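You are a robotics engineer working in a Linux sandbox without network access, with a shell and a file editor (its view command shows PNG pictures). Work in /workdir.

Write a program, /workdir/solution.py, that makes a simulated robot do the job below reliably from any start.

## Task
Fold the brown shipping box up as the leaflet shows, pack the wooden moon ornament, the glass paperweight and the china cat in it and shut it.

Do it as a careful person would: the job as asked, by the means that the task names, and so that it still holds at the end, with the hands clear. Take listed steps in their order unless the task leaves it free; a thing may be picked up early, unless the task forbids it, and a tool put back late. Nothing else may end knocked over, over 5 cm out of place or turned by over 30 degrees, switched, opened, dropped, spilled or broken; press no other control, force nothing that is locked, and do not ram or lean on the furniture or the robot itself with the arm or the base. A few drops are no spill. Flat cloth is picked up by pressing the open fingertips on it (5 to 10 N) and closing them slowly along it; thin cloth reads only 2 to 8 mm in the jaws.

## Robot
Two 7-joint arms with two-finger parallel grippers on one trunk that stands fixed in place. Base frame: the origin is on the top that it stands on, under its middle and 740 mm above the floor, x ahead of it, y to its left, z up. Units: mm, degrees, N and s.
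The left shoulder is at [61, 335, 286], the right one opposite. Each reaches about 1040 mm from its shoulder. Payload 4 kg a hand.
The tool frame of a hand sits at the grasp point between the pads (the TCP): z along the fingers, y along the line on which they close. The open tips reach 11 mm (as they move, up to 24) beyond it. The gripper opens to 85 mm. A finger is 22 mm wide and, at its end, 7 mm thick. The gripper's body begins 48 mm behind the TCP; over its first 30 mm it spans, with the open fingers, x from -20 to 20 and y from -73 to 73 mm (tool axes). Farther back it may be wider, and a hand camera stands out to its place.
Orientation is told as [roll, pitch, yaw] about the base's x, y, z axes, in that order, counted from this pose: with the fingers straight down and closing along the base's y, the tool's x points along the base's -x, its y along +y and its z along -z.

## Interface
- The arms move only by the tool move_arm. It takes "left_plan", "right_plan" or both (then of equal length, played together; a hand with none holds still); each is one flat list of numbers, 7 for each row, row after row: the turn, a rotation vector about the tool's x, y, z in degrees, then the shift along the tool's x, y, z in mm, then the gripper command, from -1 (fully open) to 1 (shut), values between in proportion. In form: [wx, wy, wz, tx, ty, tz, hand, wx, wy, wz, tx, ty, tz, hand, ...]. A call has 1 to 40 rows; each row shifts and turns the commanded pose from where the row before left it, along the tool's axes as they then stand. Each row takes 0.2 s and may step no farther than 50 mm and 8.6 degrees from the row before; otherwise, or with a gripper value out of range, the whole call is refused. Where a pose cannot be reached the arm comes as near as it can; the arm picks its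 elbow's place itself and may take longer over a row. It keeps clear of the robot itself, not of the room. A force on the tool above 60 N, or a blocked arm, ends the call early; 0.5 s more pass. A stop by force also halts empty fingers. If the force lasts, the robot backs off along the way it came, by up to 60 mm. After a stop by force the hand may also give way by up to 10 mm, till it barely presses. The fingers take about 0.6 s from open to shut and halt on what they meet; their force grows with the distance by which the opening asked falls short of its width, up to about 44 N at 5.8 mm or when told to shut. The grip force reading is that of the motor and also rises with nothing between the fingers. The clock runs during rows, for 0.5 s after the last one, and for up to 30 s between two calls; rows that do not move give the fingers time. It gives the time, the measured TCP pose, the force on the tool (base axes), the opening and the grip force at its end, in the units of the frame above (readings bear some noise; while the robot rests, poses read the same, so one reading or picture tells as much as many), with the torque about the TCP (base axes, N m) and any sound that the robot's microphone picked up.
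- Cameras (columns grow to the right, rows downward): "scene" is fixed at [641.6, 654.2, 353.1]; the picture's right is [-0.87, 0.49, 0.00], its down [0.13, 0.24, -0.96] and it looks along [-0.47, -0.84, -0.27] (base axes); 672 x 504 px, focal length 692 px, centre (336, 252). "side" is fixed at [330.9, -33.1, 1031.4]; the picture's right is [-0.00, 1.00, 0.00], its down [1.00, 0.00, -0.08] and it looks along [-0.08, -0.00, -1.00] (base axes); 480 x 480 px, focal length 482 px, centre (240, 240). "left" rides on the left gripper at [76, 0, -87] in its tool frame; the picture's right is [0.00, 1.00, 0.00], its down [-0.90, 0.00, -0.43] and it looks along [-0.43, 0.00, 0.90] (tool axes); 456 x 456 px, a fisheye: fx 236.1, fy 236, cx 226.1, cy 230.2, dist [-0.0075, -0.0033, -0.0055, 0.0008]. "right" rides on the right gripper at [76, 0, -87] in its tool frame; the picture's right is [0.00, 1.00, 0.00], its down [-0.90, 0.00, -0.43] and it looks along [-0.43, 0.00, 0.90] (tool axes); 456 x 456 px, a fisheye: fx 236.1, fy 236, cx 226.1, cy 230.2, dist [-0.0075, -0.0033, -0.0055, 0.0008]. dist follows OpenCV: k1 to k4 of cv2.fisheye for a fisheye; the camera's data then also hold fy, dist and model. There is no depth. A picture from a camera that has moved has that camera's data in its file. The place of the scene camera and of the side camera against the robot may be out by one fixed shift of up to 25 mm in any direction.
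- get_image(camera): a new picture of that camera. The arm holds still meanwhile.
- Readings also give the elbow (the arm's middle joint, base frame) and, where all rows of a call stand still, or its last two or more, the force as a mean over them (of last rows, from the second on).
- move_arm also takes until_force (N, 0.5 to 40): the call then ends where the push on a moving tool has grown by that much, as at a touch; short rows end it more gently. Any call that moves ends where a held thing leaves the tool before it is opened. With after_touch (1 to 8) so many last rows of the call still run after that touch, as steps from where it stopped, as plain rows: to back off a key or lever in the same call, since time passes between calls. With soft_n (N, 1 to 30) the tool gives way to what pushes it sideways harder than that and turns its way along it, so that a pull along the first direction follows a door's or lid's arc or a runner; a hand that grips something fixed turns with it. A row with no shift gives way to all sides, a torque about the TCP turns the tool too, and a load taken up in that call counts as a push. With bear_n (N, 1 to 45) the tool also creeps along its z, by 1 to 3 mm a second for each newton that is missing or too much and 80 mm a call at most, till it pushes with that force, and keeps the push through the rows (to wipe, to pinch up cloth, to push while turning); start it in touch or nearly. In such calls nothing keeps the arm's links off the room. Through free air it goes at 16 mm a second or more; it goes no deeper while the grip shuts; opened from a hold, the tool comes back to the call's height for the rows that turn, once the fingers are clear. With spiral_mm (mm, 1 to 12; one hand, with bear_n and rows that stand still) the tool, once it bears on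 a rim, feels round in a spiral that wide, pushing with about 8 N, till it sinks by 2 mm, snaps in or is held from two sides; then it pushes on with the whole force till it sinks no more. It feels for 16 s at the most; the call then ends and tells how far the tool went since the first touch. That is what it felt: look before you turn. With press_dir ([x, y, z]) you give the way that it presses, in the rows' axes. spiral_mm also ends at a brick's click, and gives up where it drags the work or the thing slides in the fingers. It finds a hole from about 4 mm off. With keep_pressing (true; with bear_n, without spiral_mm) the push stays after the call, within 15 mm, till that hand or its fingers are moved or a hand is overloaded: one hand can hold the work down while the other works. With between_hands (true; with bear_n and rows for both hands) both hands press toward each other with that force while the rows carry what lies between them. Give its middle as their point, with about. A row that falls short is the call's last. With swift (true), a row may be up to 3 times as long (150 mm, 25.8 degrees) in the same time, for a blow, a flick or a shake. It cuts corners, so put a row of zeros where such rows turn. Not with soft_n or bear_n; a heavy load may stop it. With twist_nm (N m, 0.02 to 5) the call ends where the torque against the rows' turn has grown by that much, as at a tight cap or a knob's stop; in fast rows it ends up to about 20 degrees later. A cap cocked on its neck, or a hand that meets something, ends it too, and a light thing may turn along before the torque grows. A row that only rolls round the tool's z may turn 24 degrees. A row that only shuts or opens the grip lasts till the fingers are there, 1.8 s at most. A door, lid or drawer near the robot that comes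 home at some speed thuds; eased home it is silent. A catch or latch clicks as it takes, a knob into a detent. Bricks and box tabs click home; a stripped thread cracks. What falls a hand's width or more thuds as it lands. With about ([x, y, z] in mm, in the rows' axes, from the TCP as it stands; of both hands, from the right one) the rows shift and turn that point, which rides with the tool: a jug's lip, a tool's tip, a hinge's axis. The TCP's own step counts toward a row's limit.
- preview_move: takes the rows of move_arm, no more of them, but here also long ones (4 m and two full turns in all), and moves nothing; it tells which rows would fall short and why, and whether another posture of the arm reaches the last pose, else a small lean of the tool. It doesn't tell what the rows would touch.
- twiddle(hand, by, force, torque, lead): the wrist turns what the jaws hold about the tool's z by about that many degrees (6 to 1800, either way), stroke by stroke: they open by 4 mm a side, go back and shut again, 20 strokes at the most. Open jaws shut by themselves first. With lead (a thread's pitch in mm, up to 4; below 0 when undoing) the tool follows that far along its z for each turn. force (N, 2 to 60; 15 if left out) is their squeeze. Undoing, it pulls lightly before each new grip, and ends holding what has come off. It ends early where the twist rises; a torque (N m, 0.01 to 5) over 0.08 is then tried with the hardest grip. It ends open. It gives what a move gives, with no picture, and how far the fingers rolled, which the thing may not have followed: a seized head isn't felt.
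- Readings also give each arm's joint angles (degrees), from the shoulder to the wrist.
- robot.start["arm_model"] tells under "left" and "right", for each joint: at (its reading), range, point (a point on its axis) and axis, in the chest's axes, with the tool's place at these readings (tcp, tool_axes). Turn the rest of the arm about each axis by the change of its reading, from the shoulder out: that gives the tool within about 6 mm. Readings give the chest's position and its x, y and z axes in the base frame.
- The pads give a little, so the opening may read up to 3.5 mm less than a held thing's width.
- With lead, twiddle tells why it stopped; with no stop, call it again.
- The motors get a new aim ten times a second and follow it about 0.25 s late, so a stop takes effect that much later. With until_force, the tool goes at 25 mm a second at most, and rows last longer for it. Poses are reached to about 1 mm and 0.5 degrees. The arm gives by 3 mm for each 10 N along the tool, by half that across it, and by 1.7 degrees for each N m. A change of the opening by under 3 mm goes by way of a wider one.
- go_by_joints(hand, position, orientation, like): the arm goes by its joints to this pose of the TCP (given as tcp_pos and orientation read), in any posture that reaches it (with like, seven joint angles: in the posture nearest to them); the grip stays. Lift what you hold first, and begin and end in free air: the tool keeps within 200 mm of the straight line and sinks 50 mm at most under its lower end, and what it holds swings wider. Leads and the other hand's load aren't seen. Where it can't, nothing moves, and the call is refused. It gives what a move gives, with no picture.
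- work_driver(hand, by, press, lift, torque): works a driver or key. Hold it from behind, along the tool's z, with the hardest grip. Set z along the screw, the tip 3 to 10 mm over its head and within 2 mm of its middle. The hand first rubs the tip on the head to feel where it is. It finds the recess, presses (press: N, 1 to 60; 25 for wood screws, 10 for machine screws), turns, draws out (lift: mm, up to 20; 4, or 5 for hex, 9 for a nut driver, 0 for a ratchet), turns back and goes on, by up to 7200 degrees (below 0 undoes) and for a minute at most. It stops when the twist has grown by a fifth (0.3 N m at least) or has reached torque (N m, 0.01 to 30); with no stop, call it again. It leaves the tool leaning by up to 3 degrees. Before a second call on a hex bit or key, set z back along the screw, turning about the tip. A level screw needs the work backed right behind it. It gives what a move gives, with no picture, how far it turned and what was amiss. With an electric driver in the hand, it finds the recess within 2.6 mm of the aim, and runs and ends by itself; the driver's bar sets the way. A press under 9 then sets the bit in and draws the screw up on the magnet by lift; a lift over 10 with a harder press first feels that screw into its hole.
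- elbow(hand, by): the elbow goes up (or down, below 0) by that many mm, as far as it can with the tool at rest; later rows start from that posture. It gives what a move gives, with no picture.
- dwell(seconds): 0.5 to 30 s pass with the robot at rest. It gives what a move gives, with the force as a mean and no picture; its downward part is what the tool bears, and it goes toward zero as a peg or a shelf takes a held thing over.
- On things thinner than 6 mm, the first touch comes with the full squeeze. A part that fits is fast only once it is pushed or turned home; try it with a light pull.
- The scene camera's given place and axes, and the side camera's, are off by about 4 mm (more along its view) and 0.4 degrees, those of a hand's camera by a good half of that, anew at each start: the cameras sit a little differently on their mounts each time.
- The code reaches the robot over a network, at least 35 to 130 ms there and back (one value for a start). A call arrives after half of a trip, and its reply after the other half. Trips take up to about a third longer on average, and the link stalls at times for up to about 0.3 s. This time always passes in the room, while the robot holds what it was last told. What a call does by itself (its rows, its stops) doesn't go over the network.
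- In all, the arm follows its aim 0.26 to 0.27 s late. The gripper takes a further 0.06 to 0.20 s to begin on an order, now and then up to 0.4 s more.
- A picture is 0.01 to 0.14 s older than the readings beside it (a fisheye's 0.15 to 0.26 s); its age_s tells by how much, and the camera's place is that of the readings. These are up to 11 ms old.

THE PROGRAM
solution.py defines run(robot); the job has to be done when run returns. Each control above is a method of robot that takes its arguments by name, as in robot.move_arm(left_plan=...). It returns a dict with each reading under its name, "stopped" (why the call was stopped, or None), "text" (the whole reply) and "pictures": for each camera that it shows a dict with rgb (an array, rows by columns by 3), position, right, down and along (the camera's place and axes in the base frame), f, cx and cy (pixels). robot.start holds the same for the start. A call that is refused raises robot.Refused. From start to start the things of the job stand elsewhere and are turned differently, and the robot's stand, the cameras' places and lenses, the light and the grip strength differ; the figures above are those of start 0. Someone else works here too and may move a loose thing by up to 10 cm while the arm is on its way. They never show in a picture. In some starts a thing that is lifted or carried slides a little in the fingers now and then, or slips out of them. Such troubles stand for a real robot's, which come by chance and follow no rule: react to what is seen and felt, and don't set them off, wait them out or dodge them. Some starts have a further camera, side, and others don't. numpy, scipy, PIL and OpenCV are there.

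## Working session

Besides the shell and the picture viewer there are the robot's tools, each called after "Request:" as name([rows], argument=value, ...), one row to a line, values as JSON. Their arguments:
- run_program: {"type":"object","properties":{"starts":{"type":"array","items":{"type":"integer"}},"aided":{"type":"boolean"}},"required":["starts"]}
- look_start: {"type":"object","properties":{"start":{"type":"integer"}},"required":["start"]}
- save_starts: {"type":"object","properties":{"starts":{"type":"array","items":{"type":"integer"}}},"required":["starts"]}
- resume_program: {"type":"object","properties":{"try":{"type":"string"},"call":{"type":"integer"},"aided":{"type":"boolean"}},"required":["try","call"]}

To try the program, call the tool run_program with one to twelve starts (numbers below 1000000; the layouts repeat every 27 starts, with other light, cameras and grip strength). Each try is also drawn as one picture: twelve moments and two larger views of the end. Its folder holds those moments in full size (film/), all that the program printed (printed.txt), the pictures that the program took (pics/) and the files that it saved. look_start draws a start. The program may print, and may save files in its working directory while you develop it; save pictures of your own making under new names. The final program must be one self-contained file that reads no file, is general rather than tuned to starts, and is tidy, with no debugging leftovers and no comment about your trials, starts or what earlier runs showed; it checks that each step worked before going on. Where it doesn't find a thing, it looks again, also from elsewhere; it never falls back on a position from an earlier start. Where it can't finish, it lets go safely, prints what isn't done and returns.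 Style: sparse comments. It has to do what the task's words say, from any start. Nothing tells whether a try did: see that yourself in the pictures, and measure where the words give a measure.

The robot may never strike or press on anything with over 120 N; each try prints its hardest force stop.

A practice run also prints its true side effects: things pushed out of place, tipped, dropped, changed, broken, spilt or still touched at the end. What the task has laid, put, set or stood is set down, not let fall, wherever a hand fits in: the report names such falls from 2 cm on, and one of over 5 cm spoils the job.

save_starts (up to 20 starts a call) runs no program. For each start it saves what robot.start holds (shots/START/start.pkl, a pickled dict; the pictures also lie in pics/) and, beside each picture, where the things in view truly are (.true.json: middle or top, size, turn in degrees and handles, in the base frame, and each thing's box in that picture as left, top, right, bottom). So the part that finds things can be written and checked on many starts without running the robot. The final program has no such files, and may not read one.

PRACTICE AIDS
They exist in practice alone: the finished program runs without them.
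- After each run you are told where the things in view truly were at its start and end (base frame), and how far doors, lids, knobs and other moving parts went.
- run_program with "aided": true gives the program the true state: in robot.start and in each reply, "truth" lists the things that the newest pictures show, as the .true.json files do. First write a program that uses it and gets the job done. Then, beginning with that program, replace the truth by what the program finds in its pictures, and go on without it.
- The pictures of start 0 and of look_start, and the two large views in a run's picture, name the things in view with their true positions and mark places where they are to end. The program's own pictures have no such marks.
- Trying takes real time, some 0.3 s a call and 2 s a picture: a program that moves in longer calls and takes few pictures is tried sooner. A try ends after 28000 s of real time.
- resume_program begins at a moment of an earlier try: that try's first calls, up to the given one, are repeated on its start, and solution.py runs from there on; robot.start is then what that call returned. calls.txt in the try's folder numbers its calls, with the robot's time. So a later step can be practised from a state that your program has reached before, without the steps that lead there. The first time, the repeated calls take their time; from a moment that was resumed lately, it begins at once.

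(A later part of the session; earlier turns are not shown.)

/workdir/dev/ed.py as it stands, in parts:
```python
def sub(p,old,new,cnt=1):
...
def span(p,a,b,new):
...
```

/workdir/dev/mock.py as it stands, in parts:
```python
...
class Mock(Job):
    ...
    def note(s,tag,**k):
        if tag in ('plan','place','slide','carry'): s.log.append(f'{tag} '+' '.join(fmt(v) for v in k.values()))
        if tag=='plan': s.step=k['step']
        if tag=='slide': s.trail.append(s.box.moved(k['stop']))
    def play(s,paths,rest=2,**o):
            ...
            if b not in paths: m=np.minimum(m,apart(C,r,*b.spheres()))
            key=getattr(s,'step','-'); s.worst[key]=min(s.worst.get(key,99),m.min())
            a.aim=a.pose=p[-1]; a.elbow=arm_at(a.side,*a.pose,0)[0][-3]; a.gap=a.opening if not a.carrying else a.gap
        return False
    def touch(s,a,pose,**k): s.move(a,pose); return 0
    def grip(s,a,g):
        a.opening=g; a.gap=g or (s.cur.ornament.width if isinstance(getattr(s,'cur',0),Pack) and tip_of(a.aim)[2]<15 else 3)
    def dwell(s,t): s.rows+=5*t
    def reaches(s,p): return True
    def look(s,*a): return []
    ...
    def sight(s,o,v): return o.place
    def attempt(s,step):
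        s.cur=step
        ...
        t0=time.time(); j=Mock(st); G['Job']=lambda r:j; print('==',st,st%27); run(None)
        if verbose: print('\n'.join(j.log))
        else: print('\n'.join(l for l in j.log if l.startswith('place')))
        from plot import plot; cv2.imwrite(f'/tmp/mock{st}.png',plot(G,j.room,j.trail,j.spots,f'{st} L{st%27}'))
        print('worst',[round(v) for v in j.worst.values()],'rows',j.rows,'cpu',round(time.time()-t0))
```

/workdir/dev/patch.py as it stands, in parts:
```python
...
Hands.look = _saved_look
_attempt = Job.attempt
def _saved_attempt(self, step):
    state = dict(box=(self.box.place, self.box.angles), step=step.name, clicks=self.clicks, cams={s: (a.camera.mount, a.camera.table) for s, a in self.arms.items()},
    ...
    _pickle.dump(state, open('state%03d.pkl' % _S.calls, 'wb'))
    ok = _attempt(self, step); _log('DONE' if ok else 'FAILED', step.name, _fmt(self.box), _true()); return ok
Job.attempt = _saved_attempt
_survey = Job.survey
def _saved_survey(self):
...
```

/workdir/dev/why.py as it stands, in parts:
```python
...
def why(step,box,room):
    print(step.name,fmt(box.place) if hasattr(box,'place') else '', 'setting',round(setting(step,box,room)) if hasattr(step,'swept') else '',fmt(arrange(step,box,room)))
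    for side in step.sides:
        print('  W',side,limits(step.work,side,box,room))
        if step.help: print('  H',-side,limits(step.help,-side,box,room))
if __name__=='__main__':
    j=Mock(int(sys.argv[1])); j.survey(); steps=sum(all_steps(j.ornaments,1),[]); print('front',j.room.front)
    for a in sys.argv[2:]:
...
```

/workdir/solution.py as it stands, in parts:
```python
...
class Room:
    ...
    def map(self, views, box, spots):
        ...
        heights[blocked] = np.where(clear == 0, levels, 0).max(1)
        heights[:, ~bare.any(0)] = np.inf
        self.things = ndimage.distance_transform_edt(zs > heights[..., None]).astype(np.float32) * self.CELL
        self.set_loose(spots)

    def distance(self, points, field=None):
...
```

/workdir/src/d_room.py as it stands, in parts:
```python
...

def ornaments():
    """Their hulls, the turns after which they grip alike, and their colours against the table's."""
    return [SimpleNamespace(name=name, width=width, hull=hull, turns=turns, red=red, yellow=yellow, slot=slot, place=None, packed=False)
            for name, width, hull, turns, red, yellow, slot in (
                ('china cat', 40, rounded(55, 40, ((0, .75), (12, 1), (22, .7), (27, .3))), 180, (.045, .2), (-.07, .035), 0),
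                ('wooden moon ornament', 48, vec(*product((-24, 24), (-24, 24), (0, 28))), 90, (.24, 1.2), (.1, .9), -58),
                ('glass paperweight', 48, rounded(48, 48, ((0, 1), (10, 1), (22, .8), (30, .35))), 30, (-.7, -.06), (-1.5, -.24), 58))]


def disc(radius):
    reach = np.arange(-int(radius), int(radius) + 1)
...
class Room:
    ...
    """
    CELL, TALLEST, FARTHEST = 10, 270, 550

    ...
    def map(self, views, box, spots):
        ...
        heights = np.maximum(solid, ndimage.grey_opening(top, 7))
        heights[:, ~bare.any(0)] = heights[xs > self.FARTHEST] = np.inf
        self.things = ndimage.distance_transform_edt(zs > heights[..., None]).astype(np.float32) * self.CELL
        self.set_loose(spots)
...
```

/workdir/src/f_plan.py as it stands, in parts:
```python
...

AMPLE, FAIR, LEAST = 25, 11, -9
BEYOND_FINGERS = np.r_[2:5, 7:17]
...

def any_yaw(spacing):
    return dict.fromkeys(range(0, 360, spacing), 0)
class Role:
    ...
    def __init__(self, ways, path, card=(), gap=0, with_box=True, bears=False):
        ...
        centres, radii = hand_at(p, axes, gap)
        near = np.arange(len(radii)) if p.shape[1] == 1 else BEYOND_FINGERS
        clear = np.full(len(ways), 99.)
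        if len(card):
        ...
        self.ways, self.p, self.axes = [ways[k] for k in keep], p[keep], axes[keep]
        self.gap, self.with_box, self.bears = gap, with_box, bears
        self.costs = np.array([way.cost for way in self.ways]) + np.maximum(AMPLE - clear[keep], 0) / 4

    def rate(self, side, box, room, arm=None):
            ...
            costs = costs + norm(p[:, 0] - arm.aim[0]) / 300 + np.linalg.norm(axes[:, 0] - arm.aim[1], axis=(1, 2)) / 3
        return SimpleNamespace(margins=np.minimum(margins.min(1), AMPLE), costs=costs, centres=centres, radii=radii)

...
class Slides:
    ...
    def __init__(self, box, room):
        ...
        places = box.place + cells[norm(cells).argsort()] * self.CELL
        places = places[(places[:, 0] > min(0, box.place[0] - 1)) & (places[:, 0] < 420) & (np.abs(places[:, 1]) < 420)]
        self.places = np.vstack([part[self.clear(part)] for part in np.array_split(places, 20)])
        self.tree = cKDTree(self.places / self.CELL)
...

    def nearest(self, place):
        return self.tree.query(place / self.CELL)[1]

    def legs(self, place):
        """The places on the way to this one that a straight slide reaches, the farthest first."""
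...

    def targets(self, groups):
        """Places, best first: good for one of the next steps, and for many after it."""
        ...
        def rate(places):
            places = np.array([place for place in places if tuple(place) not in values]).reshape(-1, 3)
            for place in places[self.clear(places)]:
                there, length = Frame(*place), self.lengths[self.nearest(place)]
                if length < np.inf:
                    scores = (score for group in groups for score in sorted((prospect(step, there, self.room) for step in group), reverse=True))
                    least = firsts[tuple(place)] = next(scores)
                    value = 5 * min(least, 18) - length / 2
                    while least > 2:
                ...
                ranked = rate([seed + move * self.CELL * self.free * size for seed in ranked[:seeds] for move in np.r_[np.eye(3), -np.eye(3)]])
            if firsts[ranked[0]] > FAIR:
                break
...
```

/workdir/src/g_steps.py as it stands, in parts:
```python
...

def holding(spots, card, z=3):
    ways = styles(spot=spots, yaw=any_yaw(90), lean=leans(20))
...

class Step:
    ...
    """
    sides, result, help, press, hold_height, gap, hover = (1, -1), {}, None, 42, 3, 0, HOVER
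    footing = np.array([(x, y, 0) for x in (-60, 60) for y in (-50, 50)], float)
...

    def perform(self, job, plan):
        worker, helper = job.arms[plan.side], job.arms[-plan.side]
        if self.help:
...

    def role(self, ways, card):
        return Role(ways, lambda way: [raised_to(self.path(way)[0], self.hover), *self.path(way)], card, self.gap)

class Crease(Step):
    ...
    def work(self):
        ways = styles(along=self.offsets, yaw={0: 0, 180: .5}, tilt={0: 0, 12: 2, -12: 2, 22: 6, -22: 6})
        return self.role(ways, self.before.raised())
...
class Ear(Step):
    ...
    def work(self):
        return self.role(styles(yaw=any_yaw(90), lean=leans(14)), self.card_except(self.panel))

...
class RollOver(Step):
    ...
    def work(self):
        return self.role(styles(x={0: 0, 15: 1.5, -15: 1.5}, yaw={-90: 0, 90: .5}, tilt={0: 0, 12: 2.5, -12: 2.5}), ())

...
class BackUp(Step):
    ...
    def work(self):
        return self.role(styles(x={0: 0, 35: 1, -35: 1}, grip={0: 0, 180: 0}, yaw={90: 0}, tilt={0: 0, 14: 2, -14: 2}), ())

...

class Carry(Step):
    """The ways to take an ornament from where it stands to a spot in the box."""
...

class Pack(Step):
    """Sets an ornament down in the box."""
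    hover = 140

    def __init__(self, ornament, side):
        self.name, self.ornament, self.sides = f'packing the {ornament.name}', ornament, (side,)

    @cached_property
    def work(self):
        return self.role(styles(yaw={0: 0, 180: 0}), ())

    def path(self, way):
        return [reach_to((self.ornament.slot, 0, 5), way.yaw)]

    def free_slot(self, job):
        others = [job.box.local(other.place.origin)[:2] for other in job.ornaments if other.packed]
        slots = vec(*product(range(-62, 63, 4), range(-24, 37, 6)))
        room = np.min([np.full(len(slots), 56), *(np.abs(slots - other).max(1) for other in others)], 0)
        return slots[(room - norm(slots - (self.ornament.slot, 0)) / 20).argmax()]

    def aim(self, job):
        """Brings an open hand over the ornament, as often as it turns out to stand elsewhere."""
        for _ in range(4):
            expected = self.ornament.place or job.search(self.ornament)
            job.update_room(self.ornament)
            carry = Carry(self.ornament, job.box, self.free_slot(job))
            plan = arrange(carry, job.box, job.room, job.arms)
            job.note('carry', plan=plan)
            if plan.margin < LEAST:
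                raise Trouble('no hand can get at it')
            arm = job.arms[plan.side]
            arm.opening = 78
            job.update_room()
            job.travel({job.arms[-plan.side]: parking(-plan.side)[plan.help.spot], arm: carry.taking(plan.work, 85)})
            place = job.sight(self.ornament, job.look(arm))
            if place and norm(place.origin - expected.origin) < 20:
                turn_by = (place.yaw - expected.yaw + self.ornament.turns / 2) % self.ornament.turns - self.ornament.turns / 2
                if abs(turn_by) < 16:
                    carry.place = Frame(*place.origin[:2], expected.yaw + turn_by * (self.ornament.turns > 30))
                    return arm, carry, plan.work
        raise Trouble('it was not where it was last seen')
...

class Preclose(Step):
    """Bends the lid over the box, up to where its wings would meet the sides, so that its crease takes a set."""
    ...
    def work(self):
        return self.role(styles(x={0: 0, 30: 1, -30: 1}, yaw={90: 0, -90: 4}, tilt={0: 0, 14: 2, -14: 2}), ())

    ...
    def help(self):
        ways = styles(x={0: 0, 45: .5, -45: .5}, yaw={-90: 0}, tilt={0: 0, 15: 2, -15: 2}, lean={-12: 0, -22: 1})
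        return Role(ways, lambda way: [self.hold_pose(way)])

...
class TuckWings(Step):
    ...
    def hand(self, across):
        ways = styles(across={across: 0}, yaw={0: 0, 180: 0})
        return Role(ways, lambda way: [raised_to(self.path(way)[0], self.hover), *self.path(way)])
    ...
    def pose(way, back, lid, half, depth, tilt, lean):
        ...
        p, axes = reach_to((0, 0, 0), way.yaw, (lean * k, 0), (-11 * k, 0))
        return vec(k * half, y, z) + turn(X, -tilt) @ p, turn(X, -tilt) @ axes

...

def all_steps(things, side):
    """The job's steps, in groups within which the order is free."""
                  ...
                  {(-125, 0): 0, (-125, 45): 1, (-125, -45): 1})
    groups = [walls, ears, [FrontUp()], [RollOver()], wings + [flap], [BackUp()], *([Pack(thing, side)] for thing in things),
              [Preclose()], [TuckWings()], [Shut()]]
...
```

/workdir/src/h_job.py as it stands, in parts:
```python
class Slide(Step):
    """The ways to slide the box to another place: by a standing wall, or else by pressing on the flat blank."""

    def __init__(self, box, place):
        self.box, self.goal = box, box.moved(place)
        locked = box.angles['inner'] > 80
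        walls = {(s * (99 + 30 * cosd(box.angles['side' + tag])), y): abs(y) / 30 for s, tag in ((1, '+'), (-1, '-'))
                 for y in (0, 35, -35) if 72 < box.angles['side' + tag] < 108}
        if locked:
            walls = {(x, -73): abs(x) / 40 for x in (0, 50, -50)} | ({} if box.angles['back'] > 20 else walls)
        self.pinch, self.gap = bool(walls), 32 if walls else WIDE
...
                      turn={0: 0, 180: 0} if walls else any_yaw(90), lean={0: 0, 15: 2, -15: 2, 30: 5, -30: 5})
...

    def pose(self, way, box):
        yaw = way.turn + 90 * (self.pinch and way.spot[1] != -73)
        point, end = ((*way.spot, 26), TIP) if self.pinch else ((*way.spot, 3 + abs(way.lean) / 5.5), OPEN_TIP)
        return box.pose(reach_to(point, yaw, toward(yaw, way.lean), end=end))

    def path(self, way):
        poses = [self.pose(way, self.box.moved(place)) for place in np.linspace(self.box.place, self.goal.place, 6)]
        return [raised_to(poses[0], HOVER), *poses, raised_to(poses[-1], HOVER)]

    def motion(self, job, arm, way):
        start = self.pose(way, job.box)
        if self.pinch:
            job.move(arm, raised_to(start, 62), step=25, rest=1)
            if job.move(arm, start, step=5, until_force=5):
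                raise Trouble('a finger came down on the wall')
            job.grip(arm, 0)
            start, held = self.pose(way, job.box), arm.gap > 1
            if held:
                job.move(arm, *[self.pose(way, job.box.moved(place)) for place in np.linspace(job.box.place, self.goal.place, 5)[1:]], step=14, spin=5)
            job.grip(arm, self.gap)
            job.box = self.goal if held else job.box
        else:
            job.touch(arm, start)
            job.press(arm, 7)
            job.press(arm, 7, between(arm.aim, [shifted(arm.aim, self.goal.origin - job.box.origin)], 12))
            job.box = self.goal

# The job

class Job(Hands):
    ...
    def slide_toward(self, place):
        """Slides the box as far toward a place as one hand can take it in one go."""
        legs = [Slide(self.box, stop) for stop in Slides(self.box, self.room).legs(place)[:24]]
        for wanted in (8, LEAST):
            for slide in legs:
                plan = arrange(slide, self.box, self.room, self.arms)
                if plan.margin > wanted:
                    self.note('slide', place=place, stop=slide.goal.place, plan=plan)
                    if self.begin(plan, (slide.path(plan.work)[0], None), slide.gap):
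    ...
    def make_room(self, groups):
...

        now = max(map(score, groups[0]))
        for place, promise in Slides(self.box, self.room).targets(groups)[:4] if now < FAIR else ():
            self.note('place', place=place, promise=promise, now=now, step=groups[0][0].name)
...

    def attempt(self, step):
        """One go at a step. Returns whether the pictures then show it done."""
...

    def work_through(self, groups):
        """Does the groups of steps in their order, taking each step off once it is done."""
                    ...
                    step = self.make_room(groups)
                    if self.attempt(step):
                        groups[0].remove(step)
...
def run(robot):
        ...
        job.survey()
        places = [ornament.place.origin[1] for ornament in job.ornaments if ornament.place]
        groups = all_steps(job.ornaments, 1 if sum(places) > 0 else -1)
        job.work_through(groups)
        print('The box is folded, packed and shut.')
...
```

```bash
cd /workdir/dev; python3 - <<'EOF'
from ed import *
sub('d_room','CELL, TALLEST, FARTHEST = 10, 270, 550','CELL, TALLEST, REACH = 10, 270, 500')
sub('d_room',"        heights[:, ~bare.any(0)] = heights[xs > self.FARTHEST] = np.inf\n","        heights[:, ~bare.any(0)] = np.inf\n        if self.front > self.REACH:\n            heights[xs > self.front + self.CELL] = np.inf\n")
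span('d_room','def ornaments','def disc','''def ornaments():
    """Their hulls, the turns after which they look alike, their colours against the table's and their spots in the box."""
    keys = 'name', 'width', 'hull', 'turns', 'red', 'yellow', 'slot'
    return [SimpleNamespace(**dict(zip(keys, values)), place=None, packed=False) for values in (
        ('wooden moon ornament', 48, vec(*product((-24, 24), (-24, 24), (0, 28))), 90, (.24, 1.2), (.1, .9), (-56, -14)),
        ('glass paperweight', 48, rounded(48, 48, ((0, 1), (10, 1), (22, .8), (30, .35))), 10, (-.7, -.06), (-1.5, -.24), (56, -14)),
        ('china cat', 40, rounded(55, 40, ((0, .75), (12, 1), (22, .7), (27, .3))), 180, (.045, .2), (-.07, .035), (0, 32)))]


''')
# roles with limits per arm
sub('f_plan',"        self.gap, self.with_box, self.bears = gap, with_box, bears\n","        self.gap, self.with_box, self.bears, self.limits = gap, with_box, bears, {1: AMPLE, -1: AMPLE}\n")
sub('f_plan',"margins=np.minimum(margins.min(1), AMPLE)","margins=np.minimum(margins.min(1), self.limits[side])")
sub('f_plan',"    for side in step.sides:\n","    for side in (1, -1):\n")
sub('f_plan',"        places = places[(places[:, 0] > min(0, box.place[0] - 1)) & (places[:, 0] < 420) & (np.abs(places[:, 1]) < 420)]\n",
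 "        places = np.vstack([box.place, places[1:][(np.abs(places[1:, :2] - (200, 0)) < (220, 400)).all(1)]])\n")
sub('f_plan',"value = 5 * min(least, 18) - length / 2","value = 5 * min(least, 18) - 1.2 * length")
sub('f_plan',"                if length < np.inf:","                if length < np.inf and abs(place[1]) < 400:")
sub('g_steps',"    sides, result, help, press, hold_height, gap, hover = (1, -1), {}, None, 42, 3, 0, HOVER","    result, help, press, hold_height, gap, hover = {}, None, 42, 3, 0, HOVER")
sub('g_steps',"styles(yaw=any_yaw(90), lean=leans(14))","styles(yaw=any_yaw(90), lean=leans(14, 26))")
sub('g_steps',"tilt={0: 0, 12: 2.5, -12: 2.5}","tilt=tilts(12, 24)")
sub('g_steps',"tilt={0: 0, 12: 2, -12: 2, 22: 6, -22: 6}","tilt=tilts(12, 22)")
sub('g_steps',"yaw={90: 0}, tilt={0: 0, 14: 2, -14: 2}","yaw={90: 0, -90: 4}, tilt=tilts(14, 28)")
sub('g_steps',"yaw={90: 0, -90: 4}, tilt={0: 0, 14: 2, -14: 2}","yaw={90: 0, -90: 4}, tilt=tilts(14, 28)")
sub('g_steps',"tilt={0: 0, 15: 2, -15: 2}, lean={-12: 0, -22: 1}","tilt=tilts(15, 28), lean={-4: 2, -12: 0, -22: 1}")
sub('f_plan',"def any_yaw(","def tilts(*sizes):\n    return {0: 0} | {sign * size: size / 5 for size in sizes for sign in (1, -1)}\n\n\ndef any_yaw(")
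sub('g_steps',"ways = styles(across={across: 0}, yaw={0: 0, 180: 0})","ways = styles(across={across: 0}, yaw={0: 0, 180: 0}, tilt=tilts(16, 30))")
sub('g_steps',"        return vec(k * half, y, z) + turn(X, -tilt) @ p, turn(X, -tilt) @ axes","        pitch = turn(X, -np.clip(tilt + way.tilt, -36, 36))\n        return vec(k * half, y, z) + pitch @ p, pitch @ axes")
span('g_steps','class Carry','class Preclose','''class Pack(Step):
    """Takes an ornament and sets it down in the box. The hand keeps its lean, so the ornament stays upright."""
    gap, LEANS = 70, tilts(12, 24, 34, 44)

    def __init__(self, ornament):
        self.name, self.ornament = f'packing the {ornament.name}', ornament

    @staticmethod
    def grasp(frame, yaw, lean, z):
        return frame.pose(reach_to((0, 0, z + 13 + abs(lean) / 7), yaw, toward(yaw, lean), end=10 * UP))

    @cached_property
    def work(self):
        slot = Frame(*self.ornament.slot, 0)
        ways = styles(yaw=any_yaw(180 if abs(slot.origin[0]) > 20 else 90), lean=self.LEANS)
        return Role(ways, lambda way: [self.grasp(slot, way.yaw, way.lean, z) for z in (65, 3)], self.before.raised(), self.gap)

    def consider(self, job):
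        """Finds each arm's best grasp for each lean, with the ornament where it now stands."""
        place, turns = self.ornament.place, self.ornament.turns
        if place:
            skews = {yaw: abs(wrap(yaw * 360 / turns)) * turns / 360 * (turns > 10) for yaw in range(0, 360, 15)}
            ways = styles(yaw={yaw: min(skew / 4, 9) for yaw, skew in skews.items() if skew < 20 or turns > 90}, lean=dict.fromkeys(self.LEANS, 0))
            role = Role(ways, lambda way: [self.grasp(place, way.yaw, way.lean, z) for z in (85, 0)], gap=self.gap, with_box=False)
            job.update_room(self.ornament)
            self.grasps = {}
            for side, arm in job.arms.items():
                rated = role.rate(side, None, job.room, arm)
                order = (rated.margins - rated.costs).argsort()
                best = {role.ways[k].lean: (role.ways[k].yaw, rated.margins[k] - role.ways[k].cost) for k in order}
                self.grasps[side] = {lean: yaw for lean, (yaw, _) in best.items()}
                self.work.limits[side] = vec(*[best[way.lean][1] for way in self.work.ways])
            job.update_room()

    def free_slot(self, job):
        others = [job.box.local(other.place.origin)[:2] for other in job.ornaments if other.packed]
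        slots = vec(*product(range(-60, 61, 4), range(-22, 39, 6)))
        room = np.min([np.full(len(slots), 62), *(norm(slots - other) for other in others)], 0)
        return slots[(room - norm(slots - self.ornament.slot) / 20).argmax()]

    def approach(self, job):
        """Brings an open hand over the ornament, as often as it turns out to stand elsewhere."""
        ornament = self.ornament
        for _ in range(4):
            expected = ornament.place or job.search(ornament)
            self.consider(job)
            plan = arrange(self, job.box, job.room, job.arms)
            job.note('carry', plan=plan, yaw=plan.margin > LEAST and self.grasps[plan.side][plan.work.lean])
            if plan.margin < LEAST:
                raise Trouble('no hand can get at it')
            arm, yaw = job.arms[plan.side], self.grasps[plan.side][plan.work.lean]
            arm.opening = 78
            job.travel({job.arms[-plan.side]: parking(-plan.side)[plan.help.spot], arm: self.grasp(expected, yaw, plan.work.lean, 85)})
            place = job.sight(ornament, job.look(arm))
            if place and norm(place.origin - expected.origin) < 20:
                turned = wrap((place.yaw - expected.yaw) * 360 / ornament.turns) * ornament.turns / 360
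                if abs(turned) < 16:
                    return plan, Frame(*place.origin[:2], expected.yaw + turned * (ornament.turns > 10) + yaw)
        raise Trouble('it was not where it was last seen')

    def take(self, job, arm, spot, lean):
        ornament = self.ornament
        job.move(arm, self.grasp(spot, 0, lean, 42), step=25)
        if not job.sight(ornament, job.look(arm)) or norm(ornament.place.origin - spot.origin) > 9:
            raise Trouble('it was moved')
        if job.move(arm, self.grasp(spot, 0, lean, 0), step=5, until_force=5):
            raise Trouble('a finger came down on something')
        job.grip(arm, 0)
        job.note('grasp', gap=arm.gap, force=arm.force)
        if not ornament.width - 7 < arm.gap < 62:
            raise Trouble('the fingers missed it')
        arm.carrying = True
        job.update_room(ornament)
        job.move(arm, self.grasp(spot, 0, lean, 16), step=8)

    def attempt(self, job):
        plan, spot = self.approach(job)
        arm, way, slot = job.arms[plan.side], plan.work, self.free_slot(job)

        def setting(z):
            return self.grasp(job.box.inner(*slot, 0), way.yaw, way.lean, z + 3)

        try:
            self.take(job, arm, spot, way.lean)
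            width = arm.gap
            for _ in range(3):
                job.travel({arm: setting(62)})
                if arm.gap < width - 8:
                    raise Trouble('it slipped out of the fingers')
                if job.locate(job.look()) < 10:
                    break
            job.move(arm, setting(62), setting(22), step=15, rest=1)
            job.move(arm, setting(-6), step=3, until_force=2.5)
            job.note('set', z=arm.pose[0][2] - setting(0)[0][2], gap=arm.gap)
            self.ornament.place, arm.carrying = job.box.inner(*slot, way.yaw), False
            job.grip(arm, width + 12)
            job.move(arm, setting(20), setting(100), step=20)
        except Trouble as trouble:
            print(f'While {self.name}: {trouble}.')
            job.put_down(arm)
            job.lift(arm, HOVER)
        job.locate(job.look())
        return self.done(job)

    def done(self, job):
        place = self.ornament.place and job.sight(self.ornament, job.views)
        x, y = job.box.local(place.origin)[:2] if place else (999, 999)
        self.ornament.packed = abs(x) < 70 and -40 < y < 52
        job.update_room()
        return self.ornament.packed


''')
span('g_steps','    def perform(self, job, plan):\n        worker','    def role(','''    def consider(self, job):
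        """Takes in whatever else than the box the step depends on."""

    def attempt(self, job):
        """One go at the step. Returns whether the pictures then show it done."""
        plan = arrange(self, job.box, job.room, job.arms)
        job.note('plan', step=self.name, plan=plan)
        if min(plan.margin, setting(self, job.box, job.room)) < LEAST:
            raise Trouble('there is no room for it')
        if not job.begin(plan, [pose and job.box.pose(pose) for pose in self.starts(plan)], self.gap):
            raise Trouble('the box was moved')
        try:
            self.perform(job, plan)
            job.box = job.box.folded(self.result)
        except Trouble as trouble:
            print(f'While {self.name}: {trouble}.')
        job.lift_hands(plan.side)
        job.locate(job.look())
        return self.done(job)

    def perform(self, job, plan):
        worker, helper = job.arms[plan.side], job.arms[-plan.side]
        if self.help:
            job.hold(helper, self.hold_pose(plan.help), self.press)
        self.motion(job, worker, plan.work)

''')
sub('g_steps',"def all_steps(things, side):","def all_steps(things):")
sub('g_steps',"[Pack(thing, side)]","[Pack(thing)]")
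span('h_job','    def attempt(self, step)','    def work_through','')
sub('h_job',"if self.attempt(step):","if step.attempt(self):")
sub('h_job',"        now = max(map(score, groups[0]))\n","        for step in sum(groups, []):\n            step.consider(self)\n        now = max(map(score, groups[0]))\n")
span('h_job','        places = [ornament.place.origin[1]','        job.work_through','        groups = all_steps(job.ornaments)\n')
sub('h_job',"walls = {(x, -73): abs(x) / 40 for x in (0, 50, -50)} | ({} if box.angles['back'] > 20 else walls)","walls |= {(x, -73): abs(x) / 40 for x in (0, 50, -50)}")
sub('h_job',"lean={0: 0, 15: 2, -15: 2, 30: 5, -30: 5})","lean=tilts(15, 30, 42))")
sub('h_job',"((*way.spot, 26), TIP)","((*way.spot, 30 + abs(way.lean) / 7), TIP)")
sub('h_job',"self.work = Role(ways, self.path, gap=self.gap,","self.work = Role(ways, self.path, gap=self.gap,")
sub('h_job',"32 if walls else WIDE","28 if walls else WIDE")
# dev
sub('/workdir/dev/patch.py',"""_attempt = Job.attempt
def _saved_attempt(self, step):""","""def _saved_attempt(step, self):""")
sub('/workdir/dev/patch.py',"ok = _attempt(self, step);","ok = type(step)._attempt(step, self);")
sub('/workdir/dev/patch.py',"Job.attempt = _saved_attempt\n","for _c in (Step, Pack): _c._attempt, _c.attempt = _c.attempt, _saved_attempt\n")
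span('/workdir/dev/mock.py',"    def attempt(s,step)","if __name__","""def _perform(step,s,plan):
    w,h=s.arms[plan.side],s.arms[-plan.side]
    if isinstance(step,TuckWings): s.play({a:between(a.aim,[s.box.pose(p) for p in step.path(y)]) for a,y in ((w,plan.work),(h,plan.help))}); return
    if step.help: s.move(h,s.box.pose(step.hold_pose(plan.help)))
    s.move(w,*[s.box.pose(p) for p in step.path(plan.work)])
for c in (Crease,Ear,FrontUp,RollOver,BackUp,Preclose,TuckWings,Shut): c.perform=_perform; c.done=lambda s,j:True
""")
span('/workdir/dev/mock.py',"        a.opening=g;","    def dwell","        a.opening=g; a.gap=g or (46 if tip_of(a.aim)[2]<15 else 3)\n")
sub('/workdir/dev/mock.py',"if l.startswith('place')","if l.startswith(('place','slide'))")
sub('/workdir/dev/mock.py',"s.log.append(f'{tag} '+' '.join(fmt(v) for v in k.values()))","s.log.append(f'{tag} '+' '.join(fmt(v) for v in k.values()) if tag!='slide' or '-v' in sys.argv else f\"slide   {fmt(k['stop'])} m{k['plan'].margin:.0f}\")")
sub('/workdir/dev/mock.py',"print('\\n'.join(l for l in j.log if l.startswith(('place','slide'))))","print('\\n'.join(l for l in j.log if l.startswith(('place','slide'))).replace('\\nslide  ',' >')[:1200])")
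sub('/workdir/dev/mock.py',"        if tag=='plan': s.step=k['step']\n","        if tag in('plan','carry'): s.step=k.get('step',len(s.log)); s.margins=getattr(s,'margins',[])+[round(k['plan'].margin)]\n")
sub('/workdir/dev/mock.py',"print('worst',","print('margins',j.margins); print('worst',")
sub('/workdir/dev/why.py',"all_steps(j.ornaments,1)","all_steps(j.ornaments)"); sub('/workdir/dev/why.py',"step.sides","(1,-1)")
EOF
bash mk.sh 37 33 38 40 29 46
```

```text
== 37 10
The box is folded, packed and shut.
place (56,-150,-166) 19 3 folding the right side up > (56,-150,-166) m25
place (286,270,-276) 19 -14 folding the right side up > (156,150,-216) m23 > (286,270,-276) m20
place (280,270,-236) 18 10 locking the front > (280,270,-236) m25
place (400,230,-266) 19 -27 creasing the right wing > (400,230,-266) m25
place (360,230,-256) 19 -28 creasing the lid > (360,230,-256) m25
place (300,250,-286) 18 -25 tucking the wings in > (300,250,-286) m24
margins [23, 25, 25, 25, 25, 25, 25, 23, 24, 21, 25, 24, 24, 25, 23, 24, 25, 25]
worst [28, 7, 27, 3, 24, 26, 14, 24, 15, 3, 17, 26, 19, 0, 0, 0, 24, 25, 26] rows 1906 cpu 106
== 33 6
The box is folded, packed and shut.
place (220,184,-232) 21 -10 folding the left side up > (230,230,-197) m22 > (210,190,-227) m-6
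place (260,370,-192) 22 10 folding the right front ear in > (230,310,-207) m25 > (260,370,-192) m20
place (196,210,-162) 20 -18 raising the back > (240,250,-182) m25 > (196,210,-162) m24
place (196,250,-142) 9 9 packing the china cat
place (206,250,-142) 9 9 packing the china cat
place (196,260,-142) 9 9 packing the china cat
place (202,250,-142) 9 9 packing the china cat
place (216,240,-122) 20 5 tucking the wings in > (216,240,-122) m25
margins [25, 23, 25, 24, 25, 25, 21, 23, 25, 25, 24, 23, 24, 22, 14, 25, 20, 25]
worst [-12, 4, 27, 20, 28, 33, 19, 16, 17, 29, -6, 23, 0, 0, 0, 15, 20, 26] rows 1810 cpu 167
== 38 11
The box is folded, packed and shut.
place (195,132,9) 19 -3 folding the right side up > (195,132,9) m25
place (201,-78,-91) 20 -114 folding the right side up > (195,-68,-41) m18 > (195,-108,-61) m25
place (175,-128,-39) 21 7 folding the right front ear in > (175,-128,-39) m25
place (195,-88,-49) 18 -29 raising the front > (195,-88,-49) m25
place (189,-8,1) 18 3 locking the front > (189,-8,1) m25
place (189,92,-171) 20 -94 creasing the right wing > (189,32,-119) m25 > (189,92,-171) m25
place (189,252,-106) 18 -11 tucking the wings in > (189,252,-106) m25
margins [25, 24, 25, 25, 23, 23, 25, 24, 24, 25, 25, 25, 25, 25, 25, 25, 25, 25]
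worst [33, -11, 24, 20, 8, 15, 15, 25, 4, 22, -1, 24, -21, -1, 0, 0, 26, 25, 30] rows 1879 cpu 161
== 40 13
Before creasing the left wing: there is no room for it.
Stopped, as repeated tries failed. Not done: creasing the left wing, raising the back, packing the wooden moon ornament, packing the glass paperweight, packing the china 
place (175,-164,-10) 23 0 folding the right side up > (175,-164,-10) m25
place (241,-244,-160) 22 -3 folding the left front ear in > (215,-224,-130) m25 > (241,-244,-160) m25
place (261,-44,-200) 20 -111 creasing the left wing > (241,-84,-180) m25
place (261,-44,-200) 20 -50 creasing the left wing
place (271,-44,-200) 20 -50 creasing the left wing
place (261,-54,-200) 20 -50 creasing the left wing
place (267,-44,-200) 20 -50 creasing the left wing
place (261,-44,-200) 20 -50 creasing the left wing
place (271,-44,-200) 20 -50 creasing the left wing
place (261,-54,-200) 20 -50 creasing the left wing
place (267,-44,-200) 20 -50 creasing the left wing
place (261,-44,-200) 20 -50 creasing the left wing
place (271,-44,-200) 20 -50 creasing the left wing
place (261,-54,-200) 20 -50 creasing the left wing
place (267,-44,-200) 20 -50 creasing the left wing
place (261,-44,-200) 20 -50 creasing the left wing
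place (271,-44,-200) 20 -50 creasing the left wing
place (261,-54,-200) 20 -50 creasing the left wing
place (267,-44,-200) 20 -50 creasing the left wing
margins [25, 22, 25, 25, 25, 25, 25, 25, 25, 25, 25, 25, 25, 25, 25]
worst [31, 14, -8, -13, 20, 28, 35, 18, 25, 28, 20, 46] rows 867 cpu 201
== 29 2
The box is folded, packed and shut.
place (185,0,-79) 18 -5 folding the left side up > (185,0,-79) m25
place (185,170,-9) 18 10 folding the left front ear in > (185,170,-9) m25
place (185,-10,1) 21 -4 creasing the right wing > (185,-10,1) m25
place (185,110,-169) 20 -90 creasing the right wing > (185,50,-119) m21 > (185,110,-169) m25
place (185,250,-109) 18 -12 tucking the wings in > (185,250,-109) m25
margins [17, 25, 22, 22, 19, 25, 23, 24, 25, 25, 25, 25, 24, 25, 16, 25, 21, 25]
worst [12, 26, 10, 20, -14, 26, 23, 7, 25, 21, 28, -7, 0, 0, -1, 26, 21, 28] rows 1935 cpu 127
== 46 19
The box is folded, packed and shut.
place (207,166,167) 12 -35 folding the right side up > (167,130,167) m23 > (207,166,167) m25
place (307,220,137) 22 10 folding the left side up > (287,206,137) m21
place (377,186,117) 18 10 creasing the flap > (377,186,117) m25
place (327,186,77) 19 9 tucking the wings in > (327,186,77) m25
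margins [25, 25, 25, 25, 25, 17, 24, 25, 25, 22, 25, 25, 22, 25, 25, 24, 22, 25]
worst [23, 20, 1, 25, 25, 25, 17, 24, 28, 28, 22, -16, 11, 0, 0, 0, 24, 22, 23] rows 1609 cpu 105
```

```bash
cd /workdir/dev; cat > t11.py <<'EOF'
from why import *
from plot import plot
j=Mock(40); j.survey(); steps=sum(all_steps(j.ornaments),[]); s=[s for s in steps if 'left wing' in s.name][0]
b=s.before.moved((241,-84,-180)); t0=time.time(); S=Slides(b,j.room); print(time.time()-t0,len(S.places),(S.lengths<np.inf).sum())
legs=S.legs(vec(261,-44,-200)); print(legs)
for l in legs: why(Slide(b,l),b,j.room)
cv2.imwrite('/workdir/m1.png',plot(G,j.room,[b,b.moved((261,-44,-200))],j.spots,''))
import cProfile,pstats
pr=cProfile.Profile(); pr.enable(); S.targets([[s]]+[[x] for x in steps[-7:]]); pr.disable(); pstats.Stats(pr).sort_stats('tottime').print_stats(12)
EOF
python3 t11.py 2>&1 | cut -c1-200
```

```text
3.893450975418091 3092 2534
[]
         1824702 function calls (1790454 primitive calls) in 13.243 seconds

   Ordered by: internal time
   List reduced from 213 to 12 due to restriction <12>

   ncalls  tottime  percall  cumtime  percall filename:lineno(function)
     4533    2.447    0.001    2.447    0.001 {built-in method scipy.ndimage._nd_image.geometric_transform}
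     3571    2.029    0.001    2.490    0.001 b_model:148(apart)
     3248    0.946    0.000    5.064    0.002 b_model:116(arm_at)
    56229    0.880    0.000    0.880    0.000 {method 'reduce' of 'numpy.ufunc' objects}
     3268    0.529    0.000    0.703    0.000 b_model:111(hand_at)
      883    0.428    0.000   12.372    0.014 f_plan:61(arrange)
     4533    0.377    0.000    3.337    0.001 d_room:129(distance)
     9590    0.232    0.000    0.254    0.000 a_base:66(rotation)
```

```bash
cd /workdir/dev; python3 - <<'EOF'
from ed import *
span('f_plan','        self.places = np.vstack([part','    def nearest','''        gaps = np.concatenate([self.gaps(part) for part in np.array_split(places, 20)])
        self.gap = gaps[0]
        keep = self.enough(places, gaps)
        self.places, self.tree = places[keep], cKDTree(places[keep] / self.CELL)
        links = self.tree.sparse_distance_matrix(self.tree, 1.8, output_type='coo_matrix')
        links.data *= 1 + np.maximum(24 - gaps[keep][links.col], 0) / 12
        self.lengths, self.previous = dijkstra(links, indices=0, return_predecessors=True)

    def gaps(self, places):
        axes, origins = np.swapaxes(turn(UP, places[:, 2]), 1, 2), (places * (1, 1, 0))[:, None]
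        return np.min([self.room.distance(origins + self.outline @ axes, self.room.furniture).min(1),
                       self.room.distance(origins + self.standing @ axes, self.room.trunk).min(1, initial=99),
                       2 * (self.room.front - 60 - places[:, 0])], 0)

    def enough(self, places, gaps):
        return gaps >= np.minimum(11, self.gap - 2 + 3 * norm((places - self.box.place) / self.CELL))

''')
span('f_plan','    def legs(','    def targets','''    def way_to(self, place):
        way, k = [self.box.place + (place - self.box.place) * self.free], self.nearest(place)
        while (k := self.previous[k]) > 0:
            way.append(self.places[k])
        return np.array([self.box.place, *reversed(way)]) if self.lengths[self.nearest(place)] < np.inf else None

''')
sub('f_plan',"for place in places[self.clear(places)]:","for place in places[self.enough(places, self.gaps(places))] if len(places) else ():")
sub('f_plan',"if firsts[ranked[0]] > FAIR:","if firsts[ranked[0]] > 3:")
sub('f_plan',"AMPLE, FAIR, LEAST = 25, 11, -9","AMPLE, FAIR, LEAST = 25, 10, -9")
span('h_job','class Slide(Step)','# The job','''class Slide(Step):
    """Slides the box through these places: by a standing wall, or else by pressing on the flat blank."""

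    def __init__(self, box, places):
        self.box, self.places = box, places
        walls = {(s * (99 + 35 * cosd(box.angles['side' + tag])), y): abs(y) / 30 for s, tag in ((1, '+'), (-1, '-'))
                 for y in (0, 35, -35) if 68 < box.angles['side' + tag] < 112}
        if box.angles['inner'] > 80:
            walls |= {(x, -73): abs(x) / 40 for x in (0, 50, -50)}
        self.pinch, self.gap = bool(walls), 28 if walls else WIDE
        ways = styles(spot=walls or {(0, 0): .5, (0, 50): 0, (0, -50): 1, (0, 190): 3},
                      turn=any_yaw(180 if walls else 90), lean=tilts(15, 30, 42))
        self.work = Role(ways, self.path, gap=self.gap, with_box=False, bears=not walls)

    def poses(self, way, places):
        yaw = way.turn + 90 * (self.pinch and way.spot[1] != -73)
        z, end = (30 + abs(way.lean) / 7, TIP) if self.pinch else (3 + abs(way.lean) / 5.5, OPEN_TIP)
        pose = reach_to((*way.spot, z), yaw, toward(yaw, way.lean), end=end)
        return [Frame(*place).pose(pose) for place in places]

    def path(self, way):
        poses = self.poses(way, [*self.places[:-1:2], self.places[-1]])
        return [raised_to(poses[0], HOVER), *poses, raised_to(poses[-1], HOVER)]

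    def motion(self, job, arm, way):
        start, *path = self.poses(way, [job.box.place, *self.places[1:]])
        if self.pinch:
            job.move(arm, raised_to(start, 62), step=25, rest=1)
            if job.move(arm, start, step=5, until_force=5):
                raise Trouble('a finger came down on the wall')
            job.grip(arm, 0)
            if arm.gap > 1:
                job.move(arm, *path, step=15, spin=5.1)
                job.box = job.box.moved(self.places[-1])
            job.grip(arm, self.gap)
        else:
            job.touch(arm, start)
            job.press(arm, 7)
            job.press(arm, 7, between(arm.aim, [shifted(arm.aim, pose[0] - start[0]) for pose in path], 15))
            job.box = job.box.moved((*self.places[-1, :2], job.box.yaw))


''')
span('h_job',"        legs = [Slide(self.box, stop)","                plan = arrange(slide","""        way = Slides(self.box, self.room).way_to(place)
        counts = () if way is None else sorted({max(2, round(len(way) * share)) for share in (1, .8, .6, .4, .2, 0)}, reverse=True)
        legs = [Slide(self.box, way[:count]) for count in counts]
        for wanted in (8, LEAST):
            for slide in legs:
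""")
sub('h_job',"stop=slide.goal.place","stop=slide.places[-1]")
EOF
bash mk.sh 40 43 48 35 50 33
```

```text
== 40 13
The box is folded, packed and shut.
place (175,-164,-10) 23 0 folding the right side up > (175,-164,-10) m25
place (241,-244,-160) 22 -3 folding the left front ear in > (241,-244,-160) m18
place (261,-44,-200) 20 -111 creasing the left wing > (261,-44,-200) m25
margins [25, 22, 25, 25, 25, 25, 25, 25, 25, 25, 25, 25, 25, 25, 25, 25, 24, 25]
worst [31, 14, -8, -13, 17, 28, 35, 18, 25, 28, 20, 14, 28, -1, 0, 0, 25, 24, 31] rows 1480 cpu 78
== 43 16
The box is folded, packed and shut.
place (277,274,149) 21 4 folding the right front ear in > (277,274,149) m21
place (297,334,114) 18 -74 tucking the wings in > (297,334,114) m25
margins [25, 25, 25, 25, 17, 25, 22, 25, 25, 25, 25, 24, 25, 25, 23, 25, 25, 25]
worst [29, 4, 16, 25, 17, 29, 22, 23, 25, 6, 17, 24, 0, 0, 0, 17, 25, 20] rows 1636 cpu 72
== 48 21
Before locking the front: there is no free way for the hands.
Stopped, as repeated tries failed. Not done: locking the front, creasing the right wing, creasing the left wing, creasing the flap, raising the back, packing the wooden m
place (239,-1,-194) 19 7 raising the front > (239,-1,-194) m22
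margins [25, 25, 25, 25, 25, 25, 25, 24, 24, 24, 24, 24]
worst [25, 5, 10, 25, 27, 22, 24, 35] rows 610 cpu 44
== 35 8
Before folding the right front ear in: there is no room for it.
Stopped, as repeated tries failed. Not done: folding the right front ear in, raising the front, locking the front, creasing the right wing, creasing the left wing, creasi
place (64,185,170) 5 -18 folding the right side up > (64,185,170) m25
place (64,191,190) 16 -1 folding the right front ear in > (64,191,190) m25
place (104,201,180) 10 -12 folding the right front ear in > (104,201,180) m25
place (94,181,170) 11 -27 folding the right front ear in > (94,181,170) m25
place (46,171,185) -23 -37 folding the right front ear in > (46,171,185) m25
place (46,171,185) -23 -23 folding the right front ear in
place (46,171,195) -24 -23 folding the right front ear in
place (40,171,185) -25 -23 folding the right front ear in
place (46,181,195) -25 -23 folding the right front ear in
place (46,171,185) -23 -23 folding the right front ear in
place (46,171,195) -24 -23 folding the right front ear in
place (40,171,185) -25 -23 folding the right front ear in
place (46,181,195) -25 -23 folding the right front ear in
place (46,171,185) -23 -23 folding the right front ear in
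place (46,171,195) -24 -23 folding the right front ear in
place (40,171,185) -25 -23 folding the right front ear in
place (46,181,195) -25 -23 folding the right front ear in
place (46,171,185) -23 -23 folding the right front ear in
place (46,171,195) -24 -23 folding the right front ear in
place (40,17
margins [21, 11, 22, 18, 18, -17, -17, -17, -17, -17]
worst [12, -4, 21, -41, 18, 50] rows 812 cpu 74
== 50 23
Before folding the right front ear in: there is no room for it.
Stopped, as repeated tries failed. Not done: folding the right front ear in, raising the front, locking the front, creasing the right wing, creasing the left wing, creasi
place (56,186,-173) 14 1 folding the right side up > (56,186,-173) m20
place (56,186,-190) 5 -9 folding the right side up > (56,186,-190) m25
place (60,186,-170) 13 -1 folding the right front ear in > (60,186,-170) m25
place (110,196,-183) 10 -16 folding the right front ear in > (110,196,-183) m24
place (70,176,-198) 2 -16 folding the right front ear in > (70,176,-198) m24
place (70,186,-168) -18 -35 folding the right front ear in > (70,186,-168) m25
place (70,186,-168) -18 -18 folding the right front ear in
place (70,180,-168) -19 -18 folding the right front ear in
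place (70,176,-168) -20 -18 folding the right front ear in
place (70,190,-168) -22 -18 folding the right front ear in
place (70,186,-168) -18 -18 folding the right front ear in
place (70,180,-168) -19 -18 folding the right front ear in
place (70,176,-168) -20 -18 folding the right front ear in
place (70,190,-168) -22 -18 folding the right front ear in
place (70,186,-168) -18 -18 folding the right front ear in
place (70,180,-168) -19 -18 folding the right front ear in
place (70,176,-168) -20 -18 folding the right front ear in
place (70,190,-168) -22 -18 folding the right front ear in
place (70,186,-168) -18 -18 folding t
margins [18, 11, 19, 19, 10, -13, -13, -13, -13, -13]
worst [19, 4, 2, 19, -43, -3, 50] rows 899 cpu 69
== 33 6
The box is folded, packed and shut.
place (220,184,-232) 21 -10 folding the left side up > (230,250,-187) m25 > (210,230,-197) m21 > (220,184,-232) m-7
place (240,304,-184) 21 9 folding the left front ear in > (240,304,-184) m25
place (200,204,-164) 9 9 packing the china cat
place (206,204,-164) 9 9 packing the china cat
place (200,210,-164) 9 9 packing the china cat
place (194,204,-164) 9 9 packing the china cat
place (270,384,-134) 18 -42 tucking the wings in > (270,384,-134) m25
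margins [25, 25, 25, 25, 23, 25, 23, 25, 25, 25, 18, 23, 24, 22, 14, 25, 24, 25]
worst [-13, 3, 25, 27, 23, 28, 23, 26, 22, 28, 18, 18, 0, 0, 0, 17, 24, 28] rows 1618 cpu 99
```

```bash
cd /workdir/dev; python3 - <<'EOF'
from ed import *
sub('f_plan',"        near = np.arange(len(radii)) if p.shape[1] == 1 else BEYOND_FINGERS\n","        near = np.arange(len(radii)) if bears else BEYOND_FINGERS\n")
sub('g_steps',"    return Role(ways, lambda way: [reach_to((*way.spot, z), way.yaw, way.lean)], card, bears=True)","    return Role(ways, lambda way: [reach_to((*way.spot, z), way.yaw, way.lean) for z in (HOVER, 3)], card, bears=True)")
sub('g_steps',"def holding(spots, card, z=3):","def holding(spots, card):")
sub('g_steps',"        return Role(ways, lambda way: [self.hold_pose(way)])","        return Role(ways, lambda way: [raised_to(self.hold_pose(way), HOVER), self.hold_pose(way)])")
sub('g_steps',"""        return Role(ways, lambda way: [raised_to(self.path(way)[0], self.hover), *self.path(way)], card, self.gap)""",
"""        def whole(path):
            return [raised_to(path[0], self.hover), *path, raised_to(path[-1], HOVER)]

        return Role(ways, lambda way: whole(self.path(way)), card, self.gap)""")
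sub('g_steps',"        ways = styles(across={across: 0}, yaw={0: 0, 180: 0}, tilt=tilts(16, 30))\n        return Role(ways, lambda way: [raised_to(self.path(way)[0], self.hover), *self.path(way)])",
"        return self.role(styles(across={across: 0}, yaw={0: 0, 180: 0}, tilt=tilts(16, 30)), ())")
sub('/workdir/dev/mock.py',"key=getattr(s,'step','-');","key=getattr(s,'step','-')\n            if m.min()<-12 and '-v' in sys.argv: k=m.argmin(); d=s.room.distance(C[k])-r; s.log.append(f'LOW {a.name} {m.min():.0f} at {fmt(tip_of(p[k]))} {k}/{len(p)} room {d.min():.0f}@{d.argmin()} slack {arm_at(a.side,*p[k],0)[2]:.0f} {sys._getframe(1).f_code.co_name} {sys._getframe(2).f_code.co_name}')\n           ")
sub('/workdir/dev/mock.py',"    def reaches(","""    def routes(s,legs,card):
        r=super().routes(legs,card)
        if not r and '-v' in sys.argv: s.log.append('NOROUTE '+' '.join(f'{a.name} {fmt(as_state(a.side,a.aim))}->{fmt(as_state(a.side,p))}' for a,p in legs))
        return r
    def reaches(""")
EOF
export OMP_NUM_THREADS=1; python3 mock.py 48 -v > /tmp/a.txt & python3 mock.py 40 -v > /tmp/b.txt; wait; cut -c1-250 /tmp/a.txt | head -40; grep -B1 -E "LOW|NOROUTE" /tmp/b.txt | cut -c1-250 | head -30
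```

```text
== 48 21
The box is folded, packed and shut.
plan folding the right side up {score=18 margin=25 side=-1 work={along=0 yaw=0 tilt=0} help={spot=(-60,0) yaw=180 lean=(-0,-20)}}
plan folding the left side up {score=16 margin=25 side=-1 work={along=35 yaw=180 tilt=0} help={spot=(60,45) yaw=0 lean=(14,14)}}
NOROUTE left (149,153,110,-214,-11,-17)->(274,123,110,-34,20,4) right (256,81,110,-34,-0,-0)->(43,182,110,-34,5,-3)
NOROUTE right (256,81,110,-34,-0,-0)->(43,182,110,-34,5,-3) left (149,153,110,-214,-11,-17)->(274,123,110,-34,20,4)
plan folding the right back ear in {score=19 margin=25 side=1 work={yaw=0 lean=(0,26)} help={spot=(0,-30) yaw=180 lean=(0,0)}}
plan folding the right front ear in {score=17 margin=25 side=-1 work={yaw=180 lean=(-14,0)} help={spot=(0,220) yaw=0 lean=(0,20)}}
plan folding the left front ear in {score=17 margin=25 side=-1 work={yaw=90 lean=(10,10)} help={spot=(0,220) yaw=0 lean=(0,20)}}
plan folding the left back ear in {score=16 margin=25 side=-1 work={yaw=0 lean=(26,0)} help={spot=(0,220) yaw=0 lean=(0,20)}}
place (249,25,11) 17 7 raising the front
slide (249,25,11) (249,25,11) {score=23 margin=25 side=-1 work={spot=(101,0) turn=0 lean=0} help={spot=1}}
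plan raising the front {score=14 margin=17 side=-1 work={hand=1 yaw=-90 lean=0} help={spot=(0,50) yaw=0 lean=(0,0)}}
NOROUTE left (340,290,330,-45,0,0)->(239,74,110,11,-0,-0) right (348,44,160,101,-0,-0)->(328,-157,110,-79,-0,-0)
plan locking the front {score=13 margin=25 side=1 work={x=15 yaw=-90 tilt=24} help={spot=(0,58) yaw=180 lean=(-20,0)}}
NOROUTE right (308,-52,110,-79,-0,-0)->(238,82,110,191,-20,-4) left (239,74,110,11,-0,-0)->(297,-144,120,-79,24,5)
NOROUTE left (239,74,110,11,-0,-0)->(297,-144,120,-79,24,5) right (308,-52,110,-79,-0,-0)->(238,82,110,191,-20,-4)
plan creasing the left wing {score=19 margin=25 side=-1 work={along=20 yaw=0 tilt=0} help={spot=(45,207) yaw=270 lean=(20,0)}}
plan creasing the flap {score=18 margin=25 side=1 work={along=-40 yaw=0 tilt=-22} help={spot=(-0,140) yaw=180 lean=(0,0)}}
plan creasing the right wing {score=16 margin=25 side=1 work={along=0 yaw=0 tilt=-22} help={spot=(-45,162) yaw=180 lean=(-20,0)}}
plan raising the back {score=16 margin=25 side=1 work={x=0 grip=0 yaw=90 tilt=28} help={spot=(0,-20) yaw=180 lean=(0,0)}}
carry {score=16 margin=23 side=1 work={yaw=0 lean=12} help={spot=0}} 0
carry {score=20 margin=25 side=1 work={yaw=0 lean=12} help={spot=0}} 90
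carry {score=22 margin=25 side=1 work={yaw=0 lean=12} help={spot=0}} 180
plan creasing the lid {score=16 margin=24 side=1 work={x=30 yaw=90 tilt=14} help={x=45 yaw=-90 tilt=0 lean=-12}}
plan tucking the wings in {score=11 margin=17 side=-1 work={across=1 yaw=0 tilt=0} help={across=-1 yaw=0 tilt=-16}}
plan shutting the lid {score=23 margin=25 side=1 work={yaw=0 lean=(0,0)} help={spot=0}}
margins [25, 25, 25, 25, 25, 25, 17, 25, 25, 25, 25, 25, 23, 25, 25, 24, 17, 25]
worst [25, 5, 30, 28, 27, 30, 17, 25, 28, 28, 31, 25, -1, 0, 0, 24, 17, 31] rows 1432 cpu 58
plan folding the right side up {score=17 margin=23 side=1 work={along=0 yaw=0 tilt=0} help={spot=(-26,0) yaw=180 lean=(-14,14)}}
NOROUTE right (370,-200,330,60,0,-0)->(153,-149,110,170,-11,16) left (188,-105,160,-10,0,-0)->(341,-183,110,-10,-6,1)
NOROUTE left (188,-105,160,-10,0,-0)->(341,-183,110,-10,-6,1) right (370,-200,330,60,0,-0)->(153,-149,110,170,-11,16)
plan folding the left side up {score=17 margin=25 side=1 work={along=0 yaw=180 tilt=0} help={spot=(60,45) yaw=0 lean=(20,0)}}
NOROUTE right (153,-149,110,170,-11,16)->(246,-120,110,-10,20,-3) left (246,-166,110,-10,-0,-0)->(17,-125,110,-10,6,-1)
NOROUTE left (246,-166,110,-10,-0,-0)->(17,-125,110,-10,6,-1) right (153,-149,110,170,-11,16)->(246,-120,110,-10,20,-3)
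--
plan creasing the flap {score=18 margin=25 side=-1 work={along=0 yaw=0 tilt=12} help={spot=(-0,140) yaw=0 lean=(-0,-20)}}
NOROUTE left (254,-138,110,-80,-10,-14)->(303,-331,110,-170,-3,20) right (296,-292,110,-80,16,-11)->(335,-512,110,-80,11,8)
--
slide (259,-34,-200) (259,-34,-200) {score=22 margin=25 side=1 work={spot=(101,0) turn=0 lean=0} help={spot=1}}
NOROUTE right (216,-436,110,-170,4,-22)->(340,-290,330,45,0,0) left (321,-346,110,-170,-3,20)->(180,-212,110,-80,-0,-0)
plan creasing the left wing {score=16 margin=25 side=1 work={along=0 yaw=0 tilt=12} help={spot=(45,162) yaw=270 lean=(14,-14)}}
NOROUTE right (340,-290,330,45,-0,0)->(161,-171,110,70,-8,18) left (164,0,160,-110,-0,-0)->(331,-280,110,-20,-2,13)
LOW left -13 at (331,-280,110) 11/12 room 104@22 slack 44 follow travel
--
plan tucking the wings in {score=18 margin=21 side=-1 work={across=1 yaw=180 tilt=0} help={across=-1 yaw=180 tilt=0}}
NOROUTE left (330,30,110,70,4,11)->(356,-204,190,-21,11,21) right (259,-32,122,-110,21,-24)->(76,-102,190,-19,5,23)
```

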